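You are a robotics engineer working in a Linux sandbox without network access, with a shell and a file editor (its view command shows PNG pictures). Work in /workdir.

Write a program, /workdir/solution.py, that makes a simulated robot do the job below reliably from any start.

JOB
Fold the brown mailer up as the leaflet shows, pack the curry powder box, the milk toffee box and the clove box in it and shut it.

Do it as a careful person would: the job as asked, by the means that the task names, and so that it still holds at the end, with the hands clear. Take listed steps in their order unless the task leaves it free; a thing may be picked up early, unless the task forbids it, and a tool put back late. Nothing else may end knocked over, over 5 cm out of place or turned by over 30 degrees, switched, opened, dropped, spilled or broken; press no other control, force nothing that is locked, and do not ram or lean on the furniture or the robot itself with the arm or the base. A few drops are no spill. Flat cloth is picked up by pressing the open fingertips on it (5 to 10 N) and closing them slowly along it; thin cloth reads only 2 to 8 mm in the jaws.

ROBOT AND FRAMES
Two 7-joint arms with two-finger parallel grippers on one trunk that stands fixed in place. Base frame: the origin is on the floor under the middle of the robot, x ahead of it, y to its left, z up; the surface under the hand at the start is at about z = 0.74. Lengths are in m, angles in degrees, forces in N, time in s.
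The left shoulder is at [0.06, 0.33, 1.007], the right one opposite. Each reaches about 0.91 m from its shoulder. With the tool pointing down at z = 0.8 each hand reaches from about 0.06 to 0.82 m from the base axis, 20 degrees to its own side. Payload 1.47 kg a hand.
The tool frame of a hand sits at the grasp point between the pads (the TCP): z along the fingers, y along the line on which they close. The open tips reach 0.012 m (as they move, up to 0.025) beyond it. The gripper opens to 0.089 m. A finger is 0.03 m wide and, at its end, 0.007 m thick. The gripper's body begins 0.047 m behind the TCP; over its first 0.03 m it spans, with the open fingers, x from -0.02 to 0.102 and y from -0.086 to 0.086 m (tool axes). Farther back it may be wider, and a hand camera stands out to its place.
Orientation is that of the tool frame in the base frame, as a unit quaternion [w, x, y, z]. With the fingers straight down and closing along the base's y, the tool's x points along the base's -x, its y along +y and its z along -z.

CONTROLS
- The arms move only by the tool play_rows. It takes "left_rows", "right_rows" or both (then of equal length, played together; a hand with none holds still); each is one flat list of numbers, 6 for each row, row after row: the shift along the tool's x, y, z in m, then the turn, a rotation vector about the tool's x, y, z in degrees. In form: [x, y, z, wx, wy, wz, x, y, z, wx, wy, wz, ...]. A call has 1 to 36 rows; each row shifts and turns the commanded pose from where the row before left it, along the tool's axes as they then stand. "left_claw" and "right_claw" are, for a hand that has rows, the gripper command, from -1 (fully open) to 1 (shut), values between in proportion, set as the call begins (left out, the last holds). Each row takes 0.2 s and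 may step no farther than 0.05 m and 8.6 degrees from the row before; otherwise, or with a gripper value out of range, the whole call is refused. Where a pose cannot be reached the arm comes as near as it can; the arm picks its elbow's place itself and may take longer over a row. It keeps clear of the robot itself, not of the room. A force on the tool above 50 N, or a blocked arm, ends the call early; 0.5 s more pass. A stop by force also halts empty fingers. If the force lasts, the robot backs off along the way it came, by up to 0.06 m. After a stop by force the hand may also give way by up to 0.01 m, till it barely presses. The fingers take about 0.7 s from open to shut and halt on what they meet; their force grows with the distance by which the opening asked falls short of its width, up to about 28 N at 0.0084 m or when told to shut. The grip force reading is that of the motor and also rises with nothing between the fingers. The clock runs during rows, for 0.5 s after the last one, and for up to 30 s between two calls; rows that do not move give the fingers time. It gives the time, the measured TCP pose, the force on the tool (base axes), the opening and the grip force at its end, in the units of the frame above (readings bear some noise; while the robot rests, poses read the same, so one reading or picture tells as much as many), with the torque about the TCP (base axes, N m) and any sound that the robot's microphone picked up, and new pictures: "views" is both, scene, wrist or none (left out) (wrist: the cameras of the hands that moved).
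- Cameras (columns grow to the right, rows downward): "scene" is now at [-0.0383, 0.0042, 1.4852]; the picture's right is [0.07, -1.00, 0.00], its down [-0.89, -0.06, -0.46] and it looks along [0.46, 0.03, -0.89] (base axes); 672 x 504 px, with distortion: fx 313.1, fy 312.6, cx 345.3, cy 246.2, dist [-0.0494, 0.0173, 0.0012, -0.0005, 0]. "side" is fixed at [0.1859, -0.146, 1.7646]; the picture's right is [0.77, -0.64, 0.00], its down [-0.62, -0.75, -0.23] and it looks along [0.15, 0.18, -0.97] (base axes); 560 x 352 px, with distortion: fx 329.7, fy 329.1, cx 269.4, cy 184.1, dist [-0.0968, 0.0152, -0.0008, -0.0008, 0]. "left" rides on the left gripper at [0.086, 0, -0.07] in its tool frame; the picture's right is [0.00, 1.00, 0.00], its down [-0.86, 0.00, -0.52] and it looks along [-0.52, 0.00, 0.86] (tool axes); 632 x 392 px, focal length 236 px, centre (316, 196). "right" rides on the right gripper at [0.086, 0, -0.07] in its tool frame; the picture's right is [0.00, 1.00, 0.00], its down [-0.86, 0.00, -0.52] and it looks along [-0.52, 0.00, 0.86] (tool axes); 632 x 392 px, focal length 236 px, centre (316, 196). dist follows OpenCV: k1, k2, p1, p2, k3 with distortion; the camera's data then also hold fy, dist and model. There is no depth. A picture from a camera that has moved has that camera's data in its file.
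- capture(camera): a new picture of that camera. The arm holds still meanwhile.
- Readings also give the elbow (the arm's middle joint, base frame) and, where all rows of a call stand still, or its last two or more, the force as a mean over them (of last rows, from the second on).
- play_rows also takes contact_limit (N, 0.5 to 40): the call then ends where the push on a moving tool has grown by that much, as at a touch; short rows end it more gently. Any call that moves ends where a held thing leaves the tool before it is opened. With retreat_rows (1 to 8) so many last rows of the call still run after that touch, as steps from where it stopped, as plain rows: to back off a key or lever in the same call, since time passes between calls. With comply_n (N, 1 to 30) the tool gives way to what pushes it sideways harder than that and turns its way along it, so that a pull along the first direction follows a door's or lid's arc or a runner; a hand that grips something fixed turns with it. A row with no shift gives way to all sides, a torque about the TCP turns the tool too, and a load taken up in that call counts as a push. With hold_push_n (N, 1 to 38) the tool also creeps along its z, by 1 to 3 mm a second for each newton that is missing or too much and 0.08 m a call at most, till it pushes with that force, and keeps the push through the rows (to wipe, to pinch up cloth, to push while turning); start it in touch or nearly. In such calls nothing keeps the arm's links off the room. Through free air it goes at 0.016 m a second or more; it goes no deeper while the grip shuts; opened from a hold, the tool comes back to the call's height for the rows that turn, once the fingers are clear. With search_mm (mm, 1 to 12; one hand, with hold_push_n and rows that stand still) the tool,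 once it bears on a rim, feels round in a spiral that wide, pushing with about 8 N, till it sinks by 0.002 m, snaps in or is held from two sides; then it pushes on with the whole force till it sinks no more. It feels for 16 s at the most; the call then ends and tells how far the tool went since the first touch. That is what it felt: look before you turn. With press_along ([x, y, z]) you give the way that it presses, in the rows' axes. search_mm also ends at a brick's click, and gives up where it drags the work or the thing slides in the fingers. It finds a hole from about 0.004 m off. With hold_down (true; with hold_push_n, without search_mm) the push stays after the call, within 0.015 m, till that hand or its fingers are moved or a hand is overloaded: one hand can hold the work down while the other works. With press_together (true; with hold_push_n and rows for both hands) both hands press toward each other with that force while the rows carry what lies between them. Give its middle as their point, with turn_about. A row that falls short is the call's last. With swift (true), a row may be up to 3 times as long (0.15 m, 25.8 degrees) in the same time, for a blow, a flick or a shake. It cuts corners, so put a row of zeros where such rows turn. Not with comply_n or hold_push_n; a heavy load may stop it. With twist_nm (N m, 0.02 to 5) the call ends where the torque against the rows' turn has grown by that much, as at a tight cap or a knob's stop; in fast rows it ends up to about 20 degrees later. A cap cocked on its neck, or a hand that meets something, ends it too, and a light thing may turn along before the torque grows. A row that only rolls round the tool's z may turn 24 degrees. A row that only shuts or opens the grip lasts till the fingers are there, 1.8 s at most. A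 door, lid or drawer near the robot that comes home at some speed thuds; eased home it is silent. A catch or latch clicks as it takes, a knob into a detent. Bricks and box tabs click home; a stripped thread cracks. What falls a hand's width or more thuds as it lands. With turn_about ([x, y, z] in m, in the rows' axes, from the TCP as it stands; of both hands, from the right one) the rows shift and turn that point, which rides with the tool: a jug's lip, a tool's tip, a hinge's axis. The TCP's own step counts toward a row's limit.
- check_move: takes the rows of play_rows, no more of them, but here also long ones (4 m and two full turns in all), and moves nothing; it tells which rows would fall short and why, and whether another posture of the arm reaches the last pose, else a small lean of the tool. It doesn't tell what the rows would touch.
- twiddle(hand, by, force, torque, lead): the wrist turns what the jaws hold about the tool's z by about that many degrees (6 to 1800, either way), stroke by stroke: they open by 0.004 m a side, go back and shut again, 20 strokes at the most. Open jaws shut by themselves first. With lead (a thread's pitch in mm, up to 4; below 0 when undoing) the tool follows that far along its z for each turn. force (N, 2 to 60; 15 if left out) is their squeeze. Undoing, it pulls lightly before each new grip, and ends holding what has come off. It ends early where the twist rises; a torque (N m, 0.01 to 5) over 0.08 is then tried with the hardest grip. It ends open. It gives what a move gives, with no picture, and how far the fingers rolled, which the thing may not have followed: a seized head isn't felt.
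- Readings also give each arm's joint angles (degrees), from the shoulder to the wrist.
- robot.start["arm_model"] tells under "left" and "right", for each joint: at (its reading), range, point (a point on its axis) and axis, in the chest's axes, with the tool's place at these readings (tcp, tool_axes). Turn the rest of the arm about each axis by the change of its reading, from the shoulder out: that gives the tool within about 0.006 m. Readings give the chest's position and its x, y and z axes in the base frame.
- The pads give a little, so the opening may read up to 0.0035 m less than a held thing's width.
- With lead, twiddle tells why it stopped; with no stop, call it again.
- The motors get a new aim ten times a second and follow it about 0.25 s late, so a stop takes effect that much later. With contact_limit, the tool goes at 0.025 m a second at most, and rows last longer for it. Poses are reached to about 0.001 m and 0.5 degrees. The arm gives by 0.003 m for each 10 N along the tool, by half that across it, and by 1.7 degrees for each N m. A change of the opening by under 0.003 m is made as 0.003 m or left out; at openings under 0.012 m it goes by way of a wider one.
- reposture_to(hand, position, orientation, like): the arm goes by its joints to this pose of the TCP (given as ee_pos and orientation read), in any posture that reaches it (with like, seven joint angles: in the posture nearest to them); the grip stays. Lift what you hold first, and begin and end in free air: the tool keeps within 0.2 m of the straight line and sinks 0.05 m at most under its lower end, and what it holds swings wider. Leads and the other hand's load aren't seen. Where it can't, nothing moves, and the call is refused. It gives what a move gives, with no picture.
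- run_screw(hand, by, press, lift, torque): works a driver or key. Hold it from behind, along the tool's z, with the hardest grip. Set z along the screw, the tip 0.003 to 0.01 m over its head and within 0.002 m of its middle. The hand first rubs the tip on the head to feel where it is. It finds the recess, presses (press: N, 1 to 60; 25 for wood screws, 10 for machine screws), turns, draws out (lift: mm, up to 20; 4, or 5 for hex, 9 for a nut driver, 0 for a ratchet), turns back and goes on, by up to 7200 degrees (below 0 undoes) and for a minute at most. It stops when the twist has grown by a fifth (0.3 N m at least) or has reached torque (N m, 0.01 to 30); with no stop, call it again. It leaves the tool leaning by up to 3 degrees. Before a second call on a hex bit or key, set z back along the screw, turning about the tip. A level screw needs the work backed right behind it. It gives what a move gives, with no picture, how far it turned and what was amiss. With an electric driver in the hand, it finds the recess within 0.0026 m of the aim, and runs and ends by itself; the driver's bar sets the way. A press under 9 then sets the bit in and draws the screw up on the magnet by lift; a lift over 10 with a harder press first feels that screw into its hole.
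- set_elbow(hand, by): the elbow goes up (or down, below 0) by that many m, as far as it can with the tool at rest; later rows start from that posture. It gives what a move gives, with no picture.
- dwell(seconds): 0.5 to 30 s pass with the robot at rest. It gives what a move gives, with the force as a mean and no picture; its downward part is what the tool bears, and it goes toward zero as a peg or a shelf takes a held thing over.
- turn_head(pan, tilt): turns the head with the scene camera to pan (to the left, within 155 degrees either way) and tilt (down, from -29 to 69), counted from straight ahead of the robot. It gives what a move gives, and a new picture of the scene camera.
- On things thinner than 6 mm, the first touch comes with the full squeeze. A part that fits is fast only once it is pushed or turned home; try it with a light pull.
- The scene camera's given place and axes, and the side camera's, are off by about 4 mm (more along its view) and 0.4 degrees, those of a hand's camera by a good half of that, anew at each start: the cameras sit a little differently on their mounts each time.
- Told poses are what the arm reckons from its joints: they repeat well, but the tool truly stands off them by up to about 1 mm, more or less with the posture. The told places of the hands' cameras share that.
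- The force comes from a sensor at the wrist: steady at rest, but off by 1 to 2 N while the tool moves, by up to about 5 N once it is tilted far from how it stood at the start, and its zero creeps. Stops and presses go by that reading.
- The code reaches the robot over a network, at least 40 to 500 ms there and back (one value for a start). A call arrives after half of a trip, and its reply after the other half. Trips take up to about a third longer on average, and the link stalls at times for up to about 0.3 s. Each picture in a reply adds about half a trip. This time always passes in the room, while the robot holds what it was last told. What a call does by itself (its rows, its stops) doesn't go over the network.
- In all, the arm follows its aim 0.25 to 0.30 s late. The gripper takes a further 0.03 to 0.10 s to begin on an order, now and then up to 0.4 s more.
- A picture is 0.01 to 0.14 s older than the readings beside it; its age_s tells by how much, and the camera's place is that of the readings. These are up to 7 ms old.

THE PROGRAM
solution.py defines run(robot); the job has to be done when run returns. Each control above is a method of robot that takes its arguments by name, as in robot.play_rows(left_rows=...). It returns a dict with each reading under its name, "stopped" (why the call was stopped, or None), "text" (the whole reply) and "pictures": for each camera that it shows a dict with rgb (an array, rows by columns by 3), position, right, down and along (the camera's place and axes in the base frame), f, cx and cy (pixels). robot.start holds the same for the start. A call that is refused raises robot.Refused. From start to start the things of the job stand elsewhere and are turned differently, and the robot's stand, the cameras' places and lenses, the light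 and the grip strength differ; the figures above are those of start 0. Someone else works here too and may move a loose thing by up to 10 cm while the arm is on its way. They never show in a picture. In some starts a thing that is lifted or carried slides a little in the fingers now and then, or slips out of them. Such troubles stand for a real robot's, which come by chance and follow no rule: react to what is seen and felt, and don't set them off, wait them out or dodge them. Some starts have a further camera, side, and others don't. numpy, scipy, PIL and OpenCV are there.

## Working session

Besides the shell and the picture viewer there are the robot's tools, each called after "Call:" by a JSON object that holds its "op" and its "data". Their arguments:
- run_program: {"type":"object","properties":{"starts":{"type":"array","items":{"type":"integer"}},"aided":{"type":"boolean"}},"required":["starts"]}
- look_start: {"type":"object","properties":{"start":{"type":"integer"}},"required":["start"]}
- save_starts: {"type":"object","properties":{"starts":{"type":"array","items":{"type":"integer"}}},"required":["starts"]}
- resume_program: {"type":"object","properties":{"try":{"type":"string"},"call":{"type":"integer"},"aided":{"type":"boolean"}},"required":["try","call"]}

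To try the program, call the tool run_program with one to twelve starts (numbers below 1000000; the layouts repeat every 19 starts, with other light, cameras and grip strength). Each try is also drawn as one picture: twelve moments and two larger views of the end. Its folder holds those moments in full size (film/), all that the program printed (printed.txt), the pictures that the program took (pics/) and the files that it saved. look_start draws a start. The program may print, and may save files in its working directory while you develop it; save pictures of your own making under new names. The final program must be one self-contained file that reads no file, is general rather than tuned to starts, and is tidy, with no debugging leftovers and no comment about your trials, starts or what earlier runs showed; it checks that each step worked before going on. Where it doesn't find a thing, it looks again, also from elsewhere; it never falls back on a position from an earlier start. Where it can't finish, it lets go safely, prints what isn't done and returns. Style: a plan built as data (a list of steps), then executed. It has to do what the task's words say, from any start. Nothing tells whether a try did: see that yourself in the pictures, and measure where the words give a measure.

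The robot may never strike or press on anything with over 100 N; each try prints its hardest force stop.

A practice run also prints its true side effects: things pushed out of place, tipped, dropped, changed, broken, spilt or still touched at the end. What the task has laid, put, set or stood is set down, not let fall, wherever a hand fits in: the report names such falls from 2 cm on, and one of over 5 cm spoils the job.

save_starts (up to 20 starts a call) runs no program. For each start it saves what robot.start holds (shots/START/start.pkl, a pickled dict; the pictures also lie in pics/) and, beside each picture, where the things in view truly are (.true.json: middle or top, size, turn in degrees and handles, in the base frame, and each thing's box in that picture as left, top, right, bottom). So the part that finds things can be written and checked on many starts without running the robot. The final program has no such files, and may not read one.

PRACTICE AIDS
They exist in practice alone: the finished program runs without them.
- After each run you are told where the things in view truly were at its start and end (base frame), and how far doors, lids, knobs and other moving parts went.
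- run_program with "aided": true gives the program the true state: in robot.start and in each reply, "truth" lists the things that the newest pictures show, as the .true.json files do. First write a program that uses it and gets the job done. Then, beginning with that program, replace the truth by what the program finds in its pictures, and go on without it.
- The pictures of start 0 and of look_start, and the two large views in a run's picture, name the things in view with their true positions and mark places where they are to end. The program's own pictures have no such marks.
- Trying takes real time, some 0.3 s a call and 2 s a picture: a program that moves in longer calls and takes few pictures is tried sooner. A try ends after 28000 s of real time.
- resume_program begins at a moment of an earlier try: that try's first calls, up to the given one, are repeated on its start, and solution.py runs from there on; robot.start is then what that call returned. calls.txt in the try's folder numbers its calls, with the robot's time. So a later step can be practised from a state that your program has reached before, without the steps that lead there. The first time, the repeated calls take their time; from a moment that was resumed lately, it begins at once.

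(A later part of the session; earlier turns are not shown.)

Call:
{"op": "run_program", "data": {"starts": [9], "aided": true}}

```text
start 9: the program ran to its end; ended at 80 s after 39 calls; force stops 0; side effects: mailer is still touched; picture: runs/043_start9/film.png
truly, at the start (base frame, m): brown mailer middle [0.337, 0.163, 0.741], turned -98.0 degrees; curry powder box middle [0.524, -0.062, 0.75], turned 18.0 degrees; brown mailer inside top [0.341, 0.162, 0.743], turned -98.0 degrees; milk toffee box middle [0.406, -0.136, 0.749], turned 9.0 degrees; clove box middle [0.547, -0.166, 0.749], turned -154.0 degrees; brown mailer back wall middle [0.423, 0.151, 0.741], turned to -0.0 degrees (shut 90.0, open 0.0); brown mailer left back ear middle [0.438, 0.267, 0.741], turned to 0.0 degrees (shut 90.0, open 0.0); brown mailer lid middle [0.508, 0.139, 0.741], turned to -0.0 degrees (shut 90.0, open 0.0); brown mailer left lid wing middle [0.523, 0.245, 0.741], turned to 0.0 degrees (shut 90.0, open 0.0); brown mailer left outer wall middle [0.354, 0.288, 0.741], turned to -0.0 degrees (shut 90.0, open 0.0); brown mailer right inner wall middle [0.311, -0.029, 0.741], turned to 0.0 degrees (shut 90.0, open 0.0); brown mailer right back ear middle [0.406, 0.035, 0.741], turned to 0.0 degrees (shut 90.0, open 0.0); brown mailer right lid wing middle [0.494, 0.033, 0.741], turned to 0.0 degrees (shut 90.0, open 0.0); cup lid middle [0.485, -0.322, 0.746], turned 90.0 degrees; brown mailer right wall top middle [0.315, 0.004, 0.741], turned to 0.0 degrees (shut 90.0, open 0.0); brown mailer left wall top middle [0.358, 0.321, 0.741], turned to 0.0 degrees (shut 90.0, open 0.0)
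truly, at the end (base frame, m): brown mailer middle [0.349, 0.161, 0.741], turned -98.0 degrees; curry powder box middle [0.524, -0.062, 0.75], turned 18.0 degrees; brown mailer inside top [0.353, 0.16, 0.743], turned -98.0 degrees; milk toffee box middle [0.406, -0.136, 0.749], turned 9.0 degrees; clove box middle [0.547, -0.166, 0.749], turned -154.0 degrees; brown mailer back wall middle [0.435, 0.149, 0.741], turned to 0.0 degrees (shut 90.0, open 0.0); brown mailer left back ear middle [0.45, 0.265, 0.741], turned to 0.0 degrees (shut 90.0, open 0.0); brown mailer left outer wall middle [0.366, 0.286, 0.741], turned to 0.0 degrees (shut 90.0, open 0.0); brown mailer lid middle [0.52, 0.137, 0.742], turned to 0.0 degrees (shut 90.0, open 0.0); brown mailer front wall middle [0.263, 0.173, 0.742], turned to -0.0 degrees (shut 90.0, open 0.0); brown mailer right back ear middle [0.417, 0.033, 0.742], turned to 0.0 degrees (shut 90.0, open 0.0); brown mailer right outer wall middle [0.331, 0.036, 0.742], turned to 0.0 degrees (shut 90.0, open 0.0); brown mailer left wall top middle [0.371, 0.32, 0.742], turned to -0.0 degrees (shut 90.0, open 0.0); brown mailer left lid wing middle [0.535, 0.243, 0.742], turned to 0.0 degrees (shut 90.0, open 0.0); brown mailer left front ear middle [0.28, 0.289, 0.742], turned to 0.0 degrees (shut 90.0, open 0.0); brown mailer right lid wing middle [0.505, 0.031, 0.742], turned to 0.0 degrees (shut 90.0, open 0.0)
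truly, parts that move: brown mailer back wall turns from 90 (shut) to 0 (open) degrees: -0 at the start, -0 to -0 on the way, 0 at the end; brown mailer left back ear turns from 90 (shut) to 0 (open) degrees: 0 at the start, 0 to 0 on the way, 0 at the end; brown mailer lid turns from 90 (shut) to 0 (open) degrees: -0 at the start, -0 to -0 on the way, 0 at the end; brown mailer left lid wing turns from 90 (shut) to 0 (open) degrees: 0 at the start, 0 to 0 on the way, 0 at the end; brown mailer left outer wall turns from 90 (shut) to 0 (open) degrees: -0 at the start, -0 to -0 on the way, 0 at the end; brown mailer right inner wall turns from 90 (shut) to 0 (open) degrees: 0 at the start, 0 to 0 on the way, -0 at the end; brown mailer right back ear turns from 90 (shut) to 0 (open) degrees: 0 at the start, 0 to 0 on the way, 0 at the end; brown mailer right lid wing turns from 90 (shut) to 0 (open) degrees: 0 at the start, 0 to 0 on the way, 0 at the end
```

```bash
cd /workdir && ls src dev tools && wc -l src/*.py dev/hook.py dev/drive.py && tail -n 40 runs/043_start9/log.txt | cut -c1-260
```

```text
dev:
drive.py
e1.py
e10.py
e11.py
e12.py
e13.py
e14.py
e15.py
e16.py
e17.py
e2.py
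e3.py
e4.py
e5.py
e6.py
e7.py
e8.py
e9.py
fold.py
hook.py
lib0.py
lib1.py
shut.py
x1.py

src:
a_geometry.py
b_vision.py
c_arms.py
d_table.py
e_job.py
f_fold.py
g_shut.py
h_plan.py

tools:
b.sh
caps.py
clear.py
col.py
geo.py
grip.py
l.sh
mont.py
pic.py
s.sh
t1.py
t2.py
t3.py
t4.py
t5.py
t6.py
top.py
  147 src/a_geometry.py
  230 src/b_vision.py
  163 src/c_arms.py
  103 src/d_table.py
  124 src/e_job.py
  379 src/f_fold.py
  158 src/g_shut.py
   39 src/h_plan.py
   51 dev/hook.py
   40 dev/drive.py
 1434 total
10 survey l[54.6 39. 262.3] F[-0.3 0.4 0.2] g88.9  
12 survey l[84.5 42.4 232.1] F[0. -0.1 0.2] g88.9  
14 survey l[-36.5 257.5 319.4] F[-0.1 0.1 0.1] g0.0  
15 survey r[12.6 -115.5 310.3] F[0.2 -0.5 -0.3] g88.9  
17 survey r[71.3 -107.7 262.9] F[-0.2 -0.6 0.1] g88.9  
19 survey r[100.9 -103.3 232.8] F[0.2 -0.7 0.1] g88.9  
21 survey r[33.2 -274.2 319. ] F[-0.2 -0.4 -0.2] g0.0  
== 1 raise the front wall n 21 t 45
22 perch r[-20.7 -149.7 199.6] F[-0.1 -0.4 -0.1] g0.0  
   >> 23 r [335.7 160.5  -7.6] err [-1.3 -2.3  0.3] sup 0.98 [0.2 0.3 0.1] 
24 push_onto_table r[-0.2 0.9 20.3] F[-0.3 -0.4 0. ] g69.9  
25 push_onto_table r[-0.9 -0.2 2.6] F[-0.5 -0.3 0.6] TOUCH 
26 push_onto_table r[-142. 0.3 8. ] F[0.2 -0.3 -0.1]  
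27 push_onto_table r[-120.6 0.6 0.7] F[0.2 -0.8 0. ]  
28 push_onto_table r[-128.7 -0.5 100.2] F[0.4 -0.6 -0.2]  
29 perch r[-19.1 -150.5 199. ] F[0.5 -0.6 0. ] g0.0  
   >> 30 r [346.9 158.7  -7.7] err [-1.2 -2.3  0.3] sup 0.97 [0.2 0.3 0.1] 
31 perch l[-20.4 149.4 200.1] F[0.3 0.6 0.1] g0.0  
32 raise_front_wall l[32.5 9.9 99.7] F[0.6 0.4 0.4]  
33 pin l[31.8 10.6 40.3] F[0.7 0.3 1.2]  
34 pin l[31.7 10.6 12.8] F[-0.2 -0.2 0.8]  
35 pin l[31.6 10.4 8.8] F[0.3 0.1 2. ] TOUCH 
36 pin l[31.6 10.2 6.6] F[-5.7 1.5 24.9]  
   >> 37 r [347.2 158.9  -7.6] err [-1.6 -2.1  0.4] sup 0.78 [0.2 0.3 0.1] 
38 raise_front_wall r[-99.1 -78.6 166.3] F[-0.1 -0.7 -0.1] g39.9 ERR[36 -42 16 3 0 0] J[87 0 -20 123 0 57 -108]  
== FAILED Traceback (most recent call last):
  File "solution.py", line 1430, in run
    else: step.act(job,*step.details)
          ~~~~~~~~^^^^^^^^^^^^^^^^^^^
  File "solution.py", line 865, in raise_front_wall
    hand.go(lever(125, y, 150), gap=lever.gap)
    ~~~~~~~^^^^^^^^^^^^^^^^^^^^^^^^^^^^^^^^^^^
  File "solution.py", line 434, in go
    return self.arms.play({self: poses}, {} if gap is None else {self: gap}, **options)
           ~~~~~~~~~~~~~~^^^^^^^^^^^^^^^^^^^^^^^^^^^^^^^^^^^^^^^^^^^^^^^^^^^^^^^^^^^^^^
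  File "solution.py", line 537, in play
    raise Snag(f"the {hand.name} hand did not get where it was sent")
<run_path>.Snag: the right hand did not get where it was sent
```

```bash
cd /workdir && cat src/a_geometry.py src/b_vision.py
```

```text
"""Fold a card mailer, pack three small boxes in it and shut it.

Lengths are in mm and angles in degrees. The mailer's frame lies under the middle of its floor:
u points to the lid, v to the left and z up from the table. A side is +1 (left) or -1 (right).
"""
import copy
from collections import namedtuple

import cv2
import numpy as np
from scipy import ndimage
from scipy.spatial.transform import Rotation

LEFT, RIGHT = 1, -1
SIDE_NAME = {LEFT: "left", RIGHT: "right"}


class Snag(Exception):
    """A step met something that it did not expect."""


# ---------------------------------------------------------------- geometry

def sin(angle):
    return np.sin(np.radians(angle))


def cos(angle):
    return np.cos(np.radians(angle))


def about_z(angle):
    return np.array([[cos(angle), -sin(angle), 0], [sin(angle), cos(angle), 0], [0, 0, 1]])


def wrapped(angle, period=360):
    return (angle + period / 2) % period - period / 2


class Frame:
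    """Level axes on the table."""

    def __init__(self, x, y, z, yaw):
        self.origin, self.yaw, self.axes = np.array([x, y, z], float), yaw, about_z(yaw)

    def turned(self, angle):
        return Frame(*self.origin, self.yaw + angle)

    def to_base(self, points):
        return self.origin + np.asarray(points, float) @ self.axes.T

    def from_base(self, points):
        return (np.asarray(points, float) - self.origin) @ self.axes


# A flat piece hinged on its parent at `hinge`; the outline's first axis points away from the hinge.
Panel = namedtuple("Panel", "parent hinge heading outline")


def mirrored(half):
    return half + [(a, -b) for a, b in reversed(half)]


def mailer_panels():
    panels = {
        "floor": Panel(None, (0, 0), 0, mirrored([(-56.5, 95.8), (56.5, 95.8)])),
        "front wall": Panel("floor", (-56.5, 0), 180, mirrored([(0, 92.4), (60.5, 92.4), (60.5, 10), (52, 4)])),
        "back wall": Panel("floor", (56.5, 0), 0, mirrored([(0, 92.4), (60.9, 92.4)])),
        "lid": Panel("back wall", (60.9, 0), 0, mirrored([(0, 84.4), (109.6, 84.4)])),
        "flap": Panel("lid", (109.6, 0), 0, mirrored([(0, 80), (35, 80), (45, 77), (51.5, 70), (54, 61)])),
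    }
    ear = [(0, 2.5), (52, 2.5), (52, 42), (27, 56), (0, 58)]
    wing = [(0, 2), (10, 5), (20, 10), (30, 18), (40, 30), (52, 51), (52, 84), (0, 102)]
    lining = mirrored([(0, 53), (58, 50.5), (58, 40), (60.5, 38), (60.5, 21), (58, 19)])
    for side, name in SIDE_NAME.items():
        for part, parent, sign, offset, outline in (("back ear", "back wall", side, 92.4, ear),
                                                    ("front ear", "front wall", -side, 92.4, ear),
                                                    ("wing", "lid", side, 84.4, wing)):
            panels[f"{name} {part}"] = Panel(parent, (0, sign * offset), 90 * sign,
                                             [(a, -sign * b) for a, b in outline])
        panels[f"{name} wall"] = Panel("floor", (0, side * 95.8), 90 * side, mirrored([(0, 58), (60.9, 58)]))
        panels[f"{name} ridge"] = Panel(f"{name} wall", (60.9, 0), 0, mirrored([(0, 53.5), (7, 53.5)]))
        panels[f"{name} lining"] = Panel(f"{name} ridge", (7, 0), 0, lining)
    return panels


class Body:
    """A thing of hinged panels; `state` holds its place and the angle of each fold."""

    def __init__(self, panels, thickness, z):
        self.panels, self.thickness = panels, thickness
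        self.state = dict.fromkeys(panels, 0.0) | {"x": 0.0, "y": 0.0, "z": z, "yaw": 0.0}
        rim = []
        for index, panel in enumerate(panels.values()):
            corners = np.array(panel.outline, float)
            for a, b in zip(corners, np.roll(corners, -1, 0)):
                length = np.linalg.norm(b - a)
                count = int(length / 4)
                rim += [[index, *(a + (b - a) * (k + 0.5) / count), *((b - a) / length)] for k in range(count)]
        self.rim = np.array(rim)

    def changed(self, changes):
        other = copy.copy(self)
        other.state = self.state | changes
        return other

    @property
    def place(self):
        return np.array([self.state[key] for key in ("x", "y", "yaw")])

    def moved(self, place):
        return self.changed(dict(zip(("x", "y", "yaw"), place)))

    @property
    def frame(self):
        return Frame(*(self.state[key] for key in ("x", "y", "z", "yaw")))

    def placements(self):
        """The axes and the origin of each panel's middle plane, in the base frame."""
        frame, placed = self.frame, {}
        for name, panel in self.panels.items():
            axes, origin = placed[panel.parent] if panel.parent else (
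                frame.axes, frame.to_base([0, 0, self.thickness / 2]))
            c, s = cos(self.state[name]), sin(self.state[name])
            placed[name] = (axes @ about_z(panel.heading) @ [[c, 0, -s], [0, 1, 0], [s, 0, c]],
                            origin + axes[:, :2] @ panel.hinge)
        return placed

    def corners(self):
        """The corners of both faces of each panel."""
        return {name: np.concatenate([origin + self.panels[name].outline @ axes[:, :2].T
                                      + axes[:, 2] * face * self.thickness for face in (-0.5, 0.5)])
                for name, (axes, origin) in self.placements().items()}

    def above(self, height):
        """The panels that reach higher than this."""
        return [name for name, corners in self.corners().items() if corners[:, 2].max() > self.state["z"] + height]

    def rim_points(self, picks, face, ahead=0):
        """Points on the panels' edges; face is -0.5 for the underside and 0.5 for the top."""
        axes, origins = (np.array(part) for part in zip(*self.placements().values()))
        rim = self.rim[picks]
        panel = rim[:, 0].astype(int)
        local = np.column_stack([rim[:, 1:3] + ahead * rim[:, 3:], np.ones(len(rim)) * face * self.thickness])
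        return origins[panel] + np.einsum("nij,nj->ni", axes[panel], local)


# ---------------------------------------------------------------- vision

def ramp(values, low, high):
    return np.clip((values - low) / (high - low), 0, 1)


def level_grid(middle, span, cell):
    """Points a cell apart that reach span from the middle along x and y."""
    size = int(span / cell)
    return middle + cell * np.moveaxis(np.mgrid[-size:size + 1, -size:size + 1, 0:1][..., 0], 0, -1)


def sample(image, pixels, outside=0.0):
    return ndimage.map_coordinates(image, [pixels[..., 1], pixels[..., 0]], order=1, cval=outside)


class Camera:
    """What is learnt of one camera: how it sits on its mount, and the table's colour in its pictures."""

    def __init__(self):
        self.mount, self.table = np.zeros(6), None


class View:
    """One picture. Its colours are logarithms, taken relative to the table's colour."""

    def __init__(self, picture, camera, around):
        self.camera, self.lens = camera, picture
        self.place = 1000 * np.array(picture["position"], float)
        self.axes = np.array([picture[key] for key in ("right", "down", "along")], float)
        rgb = picture["rgb"].astype(np.float32)
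        self.shape = rgb.shape[:2]
        red, green, blue = np.moveaxis(np.log(cv2.GaussianBlur(rgb, (0, 0), 0.9) + 4), 2, 0)
        colours = np.array([red - blue, green - (red + blue) / 2, (red + green + blue) / 3])
        camera.table = self.table_colour(colours, around)
        self.warmth, self.green, self.light = colours - camera.table[:, None, None]
        self.balanced = cv2.GaussianBlur(rgb, (0, 0), 0.6) + 4
        self.balanced /= np.exp([camera.table[0] / 2, camera.table[1], -camera.table[0] / 2])
        self.lit = ramp(self.light, -1.35, -1.1)
        self.card = (ramp(self.warmth, 0.18, 0.36) * ramp(self.warmth, 0.95, 0.75)
                     * ramp(abs(self.green), 0.14, 0.08) * self.lit)

    def table_colour(self, colours, around):
        spots = level_grid(around + [100, 0, 0], 280, 6).reshape(-1, 3)
        found = np.array([sample(plane, self.project(spots), np.nan) for plane in colours]).T
        found = found[np.isfinite(found[:, 0])]
        colour = self.camera.table
        if colour is None:
            found = found[found[:, 2] > np.median(found[:, 2]) - 0.4]
            colour = np.percentile(found[:, :2], 20, 0)
        for width in (0.12, 0.08, 0.05):
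            alike = found[(abs(found[:, 0] - colour[0]) < width) & (found[:, 2] > np.median(found[:, 2]) - 0.4)]
            if len(alike) > 100:
                colour = np.median(alike, 0)
        if len(colour) < 3:
            raise Snag("no table is in view")
        return colour

    def project(self, points, mount=None):
        mount = self.camera.mount if mount is None else mount
        turn = Rotation.from_rotvec(mount[3:], degrees=True).as_matrix()
        local = ((points - self.place) @ self.axes.T - mount[:3]) @ turn
        depth = np.maximum(local[..., 2], 5)
        x, y = local[..., 0] / depth, local[..., 1] / depth
        if self.lens.get("dist") is not None:
            k1, k2, p1, p2, k3 = self.lens["dist"]
            r2 = np.minimum(x * x + y * y, 3)
            gain = 1 + r2 * (k1 + r2 * (k2 + r2 * k3))
            x, y = (x * gain + 2 * p1 * x * y + p2 * (r2 + 2 * x * x),
                    y * gain + 2 * p2 * x * y + p1 * (r2 + 2 * y * y))
        return np.stack([self.lens["f"] * x + self.lens["cx"],
                         self.lens.get("fy", self.lens["f"]) * y + self.lens["cy"]], -1)

    def shows(self, body):
        pixels = self.project(np.concatenate(list(body.corners().values())))
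        return np.all((pixels > 0) & (pixels < self.shape[::-1]))

    def silhouette(self, body, leave_out=()):
        mask = np.zeros(self.shape, np.float32)
        for name, corners in body.corners().items():
            if name not in leave_out:
                pixels = np.clip(self.project(corners), -4000, 4000)
                cv2.fillConvexPoly(mask, cv2.convexHull(np.round(16 * pixels).astype(np.int32)), 1, shift=4)
        return mask

    def contour(self, body, leave_out=()):
        """The rim points that bound the body in this picture: which, on which face, where, and their normals."""
        wanted = [index for index, name in enumerate(body.panels) if name not in leave_out]
        mask, every = self.silhouette(body), np.flatnonzero(np.isin(body.rim[:, 0], wanted))
        under, top = (self.project(body.rim_points(every, face)) for face in (-0.5, 0.5))
        along = self.project(body.rim_points(every, 0.5, ahead=1)) - top
        size = np.linalg.norm(along, axis=1)
        normal = np.column_stack([along[:, 1], -along[:, 0]]) / np.maximum(size, 1e-9)[:, None]
        every, under, top, size = (np.concatenate([part, part]) for part in (every, under, top, size))
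        normal = np.concatenate([normal, -normal])
        on_top = np.sum((top - under) * normal, 1) > 0
        pixels = np.where(on_top[:, None], top, under)
        keep = (size > 0.15) & np.all((pixels > 6) & (pixels < np.array(self.shape[::-1]) - 7), 1)
        for out in (2, 4):
            keep &= sample(mask, pixels + out * normal) < 0.3
        return every[keep], on_top[keep] - 0.5, pixels[keep], normal[keep]

    def edges(self, colour, contrast, pixels, normal, reach):
        """How far along each normal the colour ends, and whether it does so within reach."""
        steps = np.arange(-reach - 2.5, reach + 2.6, 0.5)
        line = pixels[:, None] + steps[:, None] * normal[:, None]
        inside, lit, level = (sample(image, line) for image in (colour, self.lit, contrast))
        fall = (level[:, :-2] - level[:, 2:])[:, 3:-3]
        ends = (inside[:, :-10] - inside[:, 10:] > 0.45) & (lit[:, 10:] > 0.5)
        ends &= (fall[:, 1:-1] >= fall[:, :-2]) & (fall[:, 1:-1] >= fall[:, 2:])
        score = ends * fall[:, 1:-1] / (1 + (steps[5:-5] / reach) ** 2)
        row, best = np.arange(len(pixels)), score.argmax(1)
        before, peak, after = (fall[row, best + k] for k in range(3))
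        fine = 0.25 * (after - before) / np.maximum(2 * peak - before - after, 1e-6)
        return steps[5:-5][best] + np.clip(fine, -0.25, 0.25), score[row, best] > 0

    def card_colour(self):
        return self.card, self.balanced[..., 0] - self.balanced[..., 2]


Fit = namedtuple("Fit", "body support doubt")


def fit(body, views, spread, colour=View.card_colour, camera=None, slack=1.2, leave_out=()):
    """Pull the body's outline on to the edges in the views.

    spread names the parts of the state that may change, and by about how much. Where a camera is
    given, its mount is fitted too. Gives the body, the share of its outline that the pictures bear
    out, and the doubt left in each part.
    """
    keys, count = list(spread), len(spread)
    scale = np.array(list(spread.values()) + ([3, 3, 3, 0.3, 0.3, 0.3] if camera else []), float)
    start = np.array([body.state[key] for key in keys] + ([0] * 6 if camera else []), float)
    values = start.copy()
    colours = [colour(view) for view in views]

    def posed(trial):
        return body.changed(dict(zip(keys, trial))), trial[count:] if camera else None

    for reach in slack * np.array([8, 5, 3.5, 2.5, 1.7, 1.7]) // 0.5 * 0.5:
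        slopes, misses, expected = [], [], 0
        current = posed(values)[0]
        for view, (inside, contrast) in zip(views, colours):
            picks, face, pixels, normal = view.contour(current, leave_out)
            if not len(picks):
                continue
            miss, found = view.edges(inside, contrast, pixels, normal, reach)
            expected += np.sum(sample(view.lit, pixels + 3 * normal) > 0.5)
            columns = []
            for nudge in 0.05 * np.eye(len(values)):
                trial, mount = posed(values + nudge)
                shift = view.project(trial.rim_points(picks, face), mount) - pixels
                columns.append(np.sum(shift * normal, 1) / 0.05)
            slopes.append(np.array(columns).T[found])
            misses.append(miss[found])
        if sum(map(len, misses)) < 12:
            return Fit(body, 0.0, dict(spread))
        slopes, misses, step = np.concatenate(slopes), np.concatenate(misses), np.zeros(len(values))
        for width in np.array([1, 0.6, 0.3, 0.3]) * reach:
            weight = 0.5 / (1 + ((misses - slopes @ step) / width) ** 2) ** 2
            sureness = slopes.T @ (weight[:, None] * slopes) + np.diag(scale ** -2)
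            step = np.linalg.solve(sureness, slopes.T @ (weight * misses) + (start - values) / scale ** 2)
        values = values + step
        if camera:
            camera.mount = values[count:]
    support = np.sum(abs(misses - slopes @ step) < slack) / max(expected, 1)
    return Fit(posed(values)[0], support, dict(zip(keys, np.sqrt(np.diag(np.linalg.inv(sureness))))))


def search(body, view, middle, span, yaws):
    """The place within span of middle where the mailer's silhouette covers card, with none around it."""
    cell, half = 4, 320
    near, wide = level_grid(middle, half, cell), level_grid(middle, half + span, cell)
    ground = sample(view.card, view.project(wide))
    tall, best = body.above(80), (-1, body)
    for yaw in yaws:
        trial = body.changed({"x": middle[0], "y": middle[1], "yaw": yaw})
        low, whole = (sample(view.silhouette(trial, names), view.project(near)) for names in (tall, ()))
        ring = cv2.dilate(low, np.ones((11, 11))) * (1 - cv2.dilate(whole, np.ones((3, 3))))
        score = cv2.matchTemplate(ground, low / max(low.sum(), 1) - ring / max(ring.sum(), 1), cv2.TM_CCORR)
        spot = np.unravel_index(score.argmax(), score.shape)
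        x, y = wide[spot][:2] + half
        if score[spot] > best[0]:
            best = (score[spot], trial.changed({"x": x, "y": y}))
    return best


# A box's size, the way its colour points (from warm to green), and how far it does where pale and where full.
Kind = namedtuple("Kind", "length width height hue pale full")
BOXES = {
    "curry powder box": Kind(85, 40, 20, 14, 0.27, 0.8),
    "milk toffee box": Kind(80, 42, 18, -44, 0.17, 0.33),
    "clove box": Kind(72, 36, 18, 70, 0.09, 0.25),
}


def box_colour(name, view, mailer):
    """The pixels of a box's colour: the full ones, and pale ones that join them outside the mailer."""
    kind = BOXES[name]
    along = view.warmth * cos(kind.hue) + view.green * sin(kind.hue)
    across = view.green * cos(kind.hue) - view.warmth * sin(kind.hue)
    alike = (abs(across) < 0.07 + 0.14 * along) & (view.light > -1.6)
    full = ndimage.binary_opening(alike & (along > kind.full), np.ones((2, 2)))
    outside = cv2.dilate(view.silhouette(mailer), np.ones((5, 5))) == 0
    return ndimage.binary_propagation(full, mask=full | alike & (along > kind.pale) & outside)


def find_box(name, view, mailer, middle, span):
    """The box of this name within span of middle (a point on what it lies on), or None."""
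    kind, cell, tinted = BOXES[name], 2, box_colour(name, view, mailer)
    labels, _ = ndimage.label(cv2.dilate(tinted.astype(np.uint8), np.ones((3, 3))))
    blobs = np.zeros(view.shape, np.float32)
    for index in np.flatnonzero(np.bincount(labels[tinted], minlength=1) > 25):
        pixels = np.argwhere(tinted & (labels == index))[:, ::-1].astype(np.int32)
        cv2.fillConvexPoly(blobs, cv2.convexHull(pixels), 1)
    blobs = cv2.GaussianBlur(blobs, (0, 0), 0.8)
    grid = level_grid(middle + [0, 0, kind.height / 2], span, cell)
    labels, count = ndimage.label(sample(blobs, view.project(grid)) > 0.5)
    outline = mirrored([(-kind.length / 2, kind.width / 2), (kind.length / 2, kind.width / 2)])
    box, best = Body({"box": Panel(None, (0, 0), 0, outline)}, kind.height, middle[2]), Fit(None, 0.5, {})
    for index in range(1, count + 1):
        (x, y), sides, yaw = cv2.minAreaRect(grid[labels == index][:, :2].astype(np.float32))
        if abs(max(sides) - kind.length - 10) < 30 and abs(min(sides) - kind.width - 10) < 30:
            guess = box.changed({"x": x, "y": y, "yaw": yaw + 90 * (sides[0] < sides[1])})
            found = fit(guess, [view], {"x": 15, "y": 15, "yaw": 20}, lambda _: (blobs, blobs), slack=2.5)
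            if view.shows(found.body):
                best = max(best, found, key=lambda trial: trial.support)
    return best.body
```

```bash
cd /workdir && cat src/c_arms.py src/d_table.py src/e_job.py
```

```text
# ---------------------------------------------------------------- arms

# A hand's pose is [x, y, z, azimuth, lean x, lean y]. The azimuth is that of the camera's side of
# the hand, and the lean is the way in which the top of the hand is tipped from upright.

def attitude(azimuth, lean_x, lean_y):
    tipped = Rotation.from_rotvec([-lean_y, lean_x, 0], degrees=True).as_matrix()
    return tipped @ about_z(azimuth) @ np.diag([1.0, -1, -1])


def finger_reach(gap):
    """How far the fingertips stand out beyond the tool's centre at this opening."""
    return np.sqrt(55 ** 2 - (gap / 2 - 9) ** 2) - 29.4


class Slipped(Snag):
    """What the hand carried has left the fingers."""


class Hand:
    def __init__(self, arms, side):
        self.arms, self.side, self.name, self.camera = arms, side, SIDE_NAME[side], Camera()
        self.aim = np.array([0, 0, 0, -180.0 * side, 0, 0])
        self.resync()
        self.gap = self.opening()

    def reading(self, key):
        return self.arms.reply[f"{self.name}_{key}"]

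    def opening(self):
        return 1000 * self.reading("finger_gap")

    def measured(self):
        axes = Rotation.from_quat(np.roll(self.reading("orientation"), -1)).as_matrix()
        up = -axes[:, 2]
        lean = up[:2] / max(np.hypot(*up[:2]), 1e-9) * np.degrees(np.arccos(np.clip(up[2], -1, 1)))
        level = attitude(0, *lean).T @ axes
        azimuth = self.aim[3] + wrapped(np.degrees(np.arctan2(-level[1, 0], level[0, 0])) - self.aim[3])
        return np.array([*(1000 * np.array(self.reading("ee_pos"))), azimuth, *lean])

    def resync(self):
        self.aim = self.measured()

    def tip(self, frame, at=(0, 0, 0)):
        pose = self.measured()
        return frame.from_base(pose[:3] + attitude(*pose[3:]) @ np.add(at, [0, 0, finger_reach(self.opening())]))

    def force(self, frame):
        mean = self.arms.reply.get(f"{self.name}_mean force", self.reading("contact_force"))
        return np.array(mean) @ frame.axes

    def shifted(self, frame, *step):
        return self.aim + [*(frame.axes @ step), 0, 0, 0]

    def go(self, *poses, gap=None, **options):
        """Move through the poses, or stay; True if a touch ended the move."""
        return self.arms.play({self: poses}, {} if gap is None else {self: gap}, **options)

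    def push(self, force, direction, *poses, **options):
        """Keep up a push in a direction of the base frame while moving through the poses."""
        along = attitude(*self.aim[3:]).T @ direction / np.linalg.norm(direction)
        self.go(*poses, hold_push_n=force, press_along=along.tolist(), exact=False, **options)
        self.resync()

    def bear_down(self, force, rest=8):
        self.push(force, [0, 0, -1], rest=rest, hold_down=True)

    def rise(self, height):
        self.resync()
        self.go(self.aim + [0, 0, 8, 0, 0, 0], self.aim + [0, 0, height, 0, 0, 0], step=20)


class Stance:
    """Makes the poses that put the point `at` of a hand (tool axes, from between its tips) on places in a frame."""

    def __init__(self, hand, frame, azimuth, lean=(0, 0), at=(0, 0, 0), gap=0):
        self.hand, self.frame = hand, frame
        self.usual = {"azimuth": azimuth, "lean": lean, "at": at, "gap": gap}

    def __call__(self, *place, **changes):
        azimuth, lean, at, gap = (self.usual | changes).values()
        angles = [azimuth + self.frame.yaw, *(self.frame.axes[:2, :2] @ lean)]
        centre = self.frame.to_base(place) - attitude(*angles) @ np.add(at, [0, 0, finger_reach(gap)])
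        return np.array([*centre, *angles])


class Arms:
    MOST_ROWS = 36

    def __init__(self, robot):
        self.robot, self.reply = robot, robot.start
        self.hands = {side: Hand(self, side) for side in (LEFT, RIGHT)}

    def dwell(self, seconds):
        self.reply = self.robot.dwell(seconds=seconds)

    def heard(self, sound):
        return sound in (self.reply.get("heard") or "")

    @staticmethod
    def paths(goals, step, turn, rest):
        """For each hand the poses after each row, all hands passing their goals together."""
        paths = {hand: [hand.aim] for hand in goals}
        for index in range(max(map(len, goals.values()))):
            legs = {hand: (paths[hand][-1], poses[min(index, len(poses) - 1)] if len(poses) else hand.aim)
                    for hand, poses in goals.items()}
            rows = 1
            for a, b in legs.values():
                angle = np.degrees(Rotation.from_matrix(attitude(*a[3:]).T @ attitude(*b[3:])).magnitude())
                angle = max(angle, np.linalg.norm(b[3:] - a[3:]))
                rows = max(rows, int(np.ceil(max(np.linalg.norm(b[:3] - a[:3]) / step, angle / turn) - 1e-6)))
            for hand, (a, b) in legs.items():
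                paths[hand] += list(np.linspace(a, b, rows + 1)[1:])
        return {hand: path[1:] + path[-1:] * max(rest, len(path) == 1) for hand, path in paths.items()}

    def play(self, goals, gaps=None, step=40, turn=8, rest=0, touch=None, guard=None, carrying=False,
             exact=True, **options):
        """Move the hands through their goals in rows of at most step and turn, then rest for some rows.

        The move ends at a push of `touch` newtons and gives True; a push of `guard` newtons is a snag.
        """
        for hand, poses in goals.items():
            if len(poses) and np.linalg.norm((hand.measured() - hand.aim)[:3]) > 1.8:
                hand.resync()
        paths = self.paths(goals, step, turn, rest)
        if touch or guard:
            options["contact_limit"] = touch or guard
        for hand, gap in (gaps or {}).items():
            hand.gap = gap
            options[f"{hand.name}_claw"] = float(np.interp(gap, [0, 17.5, 44.5, 88.9], [1, 0.6, 0, -1]))
        first, done, restarts = next(iter(paths)), 0, 0
        while done < len(paths[first]):
            for hand, path in paths.items():
                rows = []
                for pose in path[done:done + self.MOST_ROWS]:
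                    axes = attitude(*hand.aim[3:])
                    rows += (axes.T @ (pose - hand.aim)[:3] / 1000).tolist()
                    rows += Rotation.from_matrix(axes.T @ attitude(*pose[3:])).as_rotvec(degrees=True).tolist()
                    hand.aim = pose
                options[f"{hand.name}_rows"] = rows
            self.reply = self.robot.play_rows(**options)
            stopped = self.reply["stopped"]
            if not stopped:
                done += self.MOST_ROWS
                continue
            for hand in paths:
                hand.resync()
            if touch and "as much as" in stopped:
                return True
            if "held thing" not in stopped or restarts == 4:
                raise Snag(stopped)
            if carrying:
                raise Slipped(stopped)
            restarts += 1
            done += int(np.argmin(np.linalg.norm(paths[first][done:done + self.MOST_ROWS] - first.aim, axis=1)))
        for hand in paths:
            miss = hand.measured() - hand.aim
            if exact and (np.linalg.norm(miss[:3]) > 10 or np.linalg.norm(miss[3:]) > 6):
                hand.resync()
                raise Snag(f"the {hand.name} hand did not get where it was sent")
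        return False


# ---------------------------------------------------------------- room on the table

# A patch of the mailer's frame that must be free from this height up.
Zone = namedtuple("Zone", "u v height")
# What a piece of work needs: how far the floor's middle lies behind the table's edge, and free zones.
Needs = namedtuple("Needs", "depth zones")
# Where both arms work well on the mailer (x, y, yaw), and the cost that is borne rather than move it.
HANDY_PLACE, HANDY_SPAN, STAYING_WORTH = np.array([390, 170, 0]), np.array([45, 60, 10]), 15


class Table:
    """How much room there is on the table at several heights, and where its front edge runs."""
    CELL = 5
    HEIGHTS = (3, 35, 65, 100, 150)

    def __init__(self, views, mailer, boxes):
        self.grid = level_grid(mailer.frame.origin + [100, 0, 0], 600, self.CELL)
        bare = [self.bare(view) for view in views]
        self.edge = self.front_edge(self.seen(views, bare, 0), mailer.frame.origin)
        for view, image in zip(views, bare):
            for body, grow in [(mailer, 5)] + [(box, 13) for box in boxes]:
                image += cv2.dilate(view.silhouette(body), np.ones((grow, grow))) * (view.lit > 0.5)
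        free, self.room = self.depth(self.grid) < 12, {}
        for height in self.HEIGHTS:
            free = free | self.seen(views, bare, height)
            self.room[height] = self.distances(ndimage.binary_opening(~free, np.ones((2, 2))))

    @staticmethod
    def bare(view):
        alike = (abs(cv2.blur(view.warmth, (3, 3))) < 0.08) & (abs(cv2.blur(view.green, (3, 3))) < 0.05)
        alike[int(0.87 * view.shape[0]):] = False
        return ndimage.binary_opening(alike & (view.light > -0.9), np.ones((5, 5))).astype(np.float32)

    def seen(self, views, images, height):
        """Where one of the views looks through the point at this height on to bare table."""
        return np.any([sample(image, view.project(self.grid + [0, 0, height])) > 0.9
                       for view, image in zip(views, images)], 0)

    def front_edge(self, bare, near):
        """Slope and offset of the edge's x over y."""
        bare = ndimage.binary_opening(bare, np.ones((5, 5)))
        x, y = self.grid[bare.argmax(0), 0, 0] - self.CELL / 2, self.grid[0, :, 1]
        usable = bare.any(0) & (abs(y - near[1]) < 400)
        x, y = x[usable], y[usable]
        lines = [(slope, offset) for slope in np.arange(-0.3, 0.3, 0.01) for offset in np.unique((x - slope * y) // 3 * 3)]
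        slope, offset = max(lines, key=lambda line: np.sum(abs(x - np.polyval(line, y)) < 5))
        close = abs(x - slope * y - offset) < 8
        return np.polyfit(y[close], x[close], 1)

    def depth(self, points):
        """How far the points lie behind the front edge."""
        return points[..., 0] - np.polyval(self.edge, points[..., 1])

    def distances(self, taken):
        return self.CELL * (ndimage.distance_transform_edt(~taken) - ndimage.distance_transform_edt(taken))

    def box_room(self, boxes):
        taken = np.zeros(self.grid.shape[:2], bool)
        taken[0, 0] = True
        for box in boxes:
            half = np.max(box.panels["box"].outline, 0)
            taken |= np.all(abs(box.frame.from_base(self.grid)[..., :2]) < half, -1)
        return self.distances(taken)

    def least(self, room, places, points):
        """For each place (x, y, yaw) of the mailer, the least room at any of the points that go with it."""
        spots = (places[:, :1] + 1j * places[:, 1:2]
                 + np.exp(1j * np.radians(places[:, 2:])) * (points[:, 0] + 1j * points[:, 1]))
        cells = [np.clip(np.round((part - start) / self.CELL).astype(int), 0, size - 1)
                 for part, start, size in zip((spots.real, spots.imag), self.grid[0, 0], room.shape)]
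        return room[tuple(cells)].min(1)

    def crowding(self, places, zones, box_room):
        """For each place of the mailer, a cost for zones that come near fixed things or the boxes."""
        cost = np.zeros(len(places))
        for zone in zones:
            points = np.array([(u, v) for u in np.linspace(*zone.u, int(np.ptp(zone.u) / 14) + 2)
                               for v in np.linspace(*zone.v, int(np.ptp(zone.v) / 14) + 2)])
            points = points[np.isin(points[:, 0], zone.u) | np.isin(points[:, 1], zone.v)]
            room = self.least(self.room[zone.height], places, points)
            cost += np.maximum(22 - room, 0) ** 2 / 4 + 10 * np.maximum(8 - room, 0) ** 2
            if zone.height == self.HEIGHTS[0]:
                room = self.least(box_room, places, points)
                cost += np.maximum(22 - room, 0) ** 2 / 8 + np.maximum(8 - room, 0) ** 2
        return cost

    def best_place(self, now, needs, footprint, boxes):
        """The place (x, y, yaw) to which the mailer should be drawn for a piece of work, or None if it may stay."""
        box_room = self.box_room(boxes)
        steps = np.mgrid[-160:161:8, -160:161:8, -24:25:4].reshape(3, -1).T
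        places = np.vstack([now, steps + [now[0], now[1], 0]])
        cost = np.sum((np.maximum(abs(places - HANDY_PLACE) - HANDY_SPAN, 0) / [5, 5, 1]) ** 2, 1)
        cost += np.sum(((places - HANDY_PLACE) / [40, 60, 4]) ** 2, 1)
        cost += np.maximum(needs.depth - self.depth(places), 0) ** 2
        cost += self.crowding(places, footprint + needs.zones, box_room)
        cost[0] -= STAYING_WORTH
        best = np.argsort(cost)[:1500]
        on_way = [self.crowding(now + share * (places[best] - now), footprint, box_room) for share in (0.2, 0.4, 0.6, 0.8)]
        cost = cost[best] + np.maximum(np.max(on_way, 0) - self.crowding(places[:1], footprint, box_room), 0) / 2
        choice = best[cost.argmin()]
        return places[choice] if choice else None


# ---------------------------------------------------------------- what is known of the job, and looking

WORK_AREA = np.array([400.0, 100, 740])
CARD = 2.9


class Job:
    def __init__(self, robot):
        self.robot, self.arms = robot, Arms(robot)
        self.hands = self.arms.hands
        self.left, self.right = self.hands[LEFT], self.hands[RIGHT]
        self.head, self.mailer = Camera(), Body(mailer_panels(), CARD, WORK_AREA[2])
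        self.table, self.boxes, self.packed = None, {}, []

    @property
    def frame(self):
        return self.mailer.frame

    def note(self, folds):
        self.mailer = self.mailer.changed(folds)

    def view(self, hand):
        return View(self.robot.capture(camera=hand.name)["pictures"][hand.name], hand.camera, self.frame.origin)

    def head_views(self):
        """Pictures from the head: as it stands, then turned to and fro."""
        yield View(self.robot.capture(camera="scene")["pictures"]["scene"], self.head, WORK_AREA)
        for pan, tilt in ((10, 60), (35, 58), (-20, 58), (10, 45)):
            yield View(self.robot.turn_head(pan=pan, tilt=tilt)["pictures"]["scene"], self.head, WORK_AREA)

    def perch_pose(self, hand, height=200):
        """Where a hand waits and looks from: beside the tray, clear of the lid and of the other hand."""
        return Stance(hand, self.frame, -180 * hand.side - self.frame.yaw)(-20, 150 * hand.side, height)

    def perch(self, hand, *by_way_of):
        """Take a hand that is clear of the work to its perch, turning it only once it is up there."""
        goal, last = self.perch_pose(hand), by_way_of[-1] if by_way_of else hand.aim
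        over = np.array([*goal[:2], max(goal[2], last[2]), last[3], 0, 0])
        hand.go(*by_way_of, over, goal, gap=0, exact=False)

    def stand_aside(self):
        level = Frame(*self.frame.origin, 0)
        self.arms.play({hand: [Stance(hand, level, -180 * side)(0, 270 * side, 320)] for side, hand in self.hands.items()},
                       exact=False)

    def search(self, middle, span, yaws):
        """Find the mailer roughly, from the head."""
        for view in self.head_views():
            score, found = search(self.mailer, view, middle, span, yaws)
            if score > 0.6:
                self.mailer = found
                return
        raise Snag("the mailer is not to be seen")

    def fitted(self, view, mailer=None):
        mailer = mailer or self.mailer
        tall = mailer.above(75)
        spread = {"x": 10, "y": 10, "yaw": 4} | {name: 4 for name in mailer.above(10) if name not in tall}
        return fit(mailer, [view], spread, leave_out=tall)

    def locate(self, hand):
        """Find the mailer exactly from where a hand is now. Gives the view, and how far off the mailer was."""
        view, before = self.view(hand), self.mailer.place
        found = self.fitted(view)
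        if found.support < 0.7:
            rough = search(self.mailer, view, self.frame.origin, 130, self.frame.yaw + np.arange(-40, 41, 4))[1]
            found = max(found, self.fitted(view, rough), key=lambda trial: trial.support)
        if found.support < 0.5 or max(found.doubt["x"], found.doubt["y"]) > 1.5:
            raise Snag("the mailer does not look as it should")
        self.mailer = self.mailer.moved(found.body.place)
        return view, np.linalg.norm((self.mailer.place - before) * [1, 1, 2])

    def look(self, hand):
        """Find the mailer from the hand's perch, and once more if it lay elsewhere than thought."""
        for _ in range(3):
            self.perch(hand)
            view, off = self.locate(hand)
            if off < 25:
                break
        return view

    def confirm(self, hand):
        """Find the mailer once a hand is committed to it; a jump means that the hand stands wrong."""
        view, off = self.locate(hand)
        if off > 15:
            raise Snag("the mailer has moved")
        return view

    def update_boxes(self, view):
        for name in BOXES.keys() - self.packed:
            middle = self.boxes[name].frame.origin if name in self.boxes else self.frame.origin
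            box = find_box(name, view, self.mailer, middle, 150 if name in self.boxes else 550)
            if box:
                self.boxes[name] = box


def survey(job):
    """Find the blank, feel the table's height, true up the hands' cameras on the blank and map the table."""
    job.search(WORK_AREA, 320, range(-180, 180, 5))
    job.stand_aside()
    job.look(job.left)
    probe = Stance(job.left, job.frame, -180 - job.frame.yaw)
    job.left.go(probe(20, 40, 200), probe(20, 40, 45))
    if not job.left.go(probe(20, 40, -30), step=3, touch=2):
        raise Snag("no table was felt under the blank")
    job.note({"z": job.frame.origin[2] + job.left.tip(job.frame)[2] - CARD + 0.2})
    job.left.rise(200)
    level, views = Frame(*job.frame.to_base([60, 0, 0]), 0), []
    for side, hand in job.hands.items():
        shots, across = [], 40 if side == LEFT else -110
        for azimuth, ahead, height in ((180, -60, 300), (90, 0, 250), (0, 30, 220)):
            hand.go(Stance(hand, level, -azimuth * side)(ahead, across, height), gap=88.9, rest=1, exact=False)
            shots.append(job.view(hand))
        hand.go(Stance(hand, level, -180 * side)(-60, 270 * side, 320), gap=0, exact=False)
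        found = fit(job.mailer, shots, {"x": 20, "y": 20, "yaw": 5}, camera=hand.camera)
        if found.support < 0.8:
            hand.camera.mount = np.zeros(6)
            raise Snag("the views of the blank do not agree")
        job.mailer, views = found.body, views + shots
    for view in views:
        job.update_boxes(view)
    job.table = Table(views, job.mailer, job.boxes.values())
```

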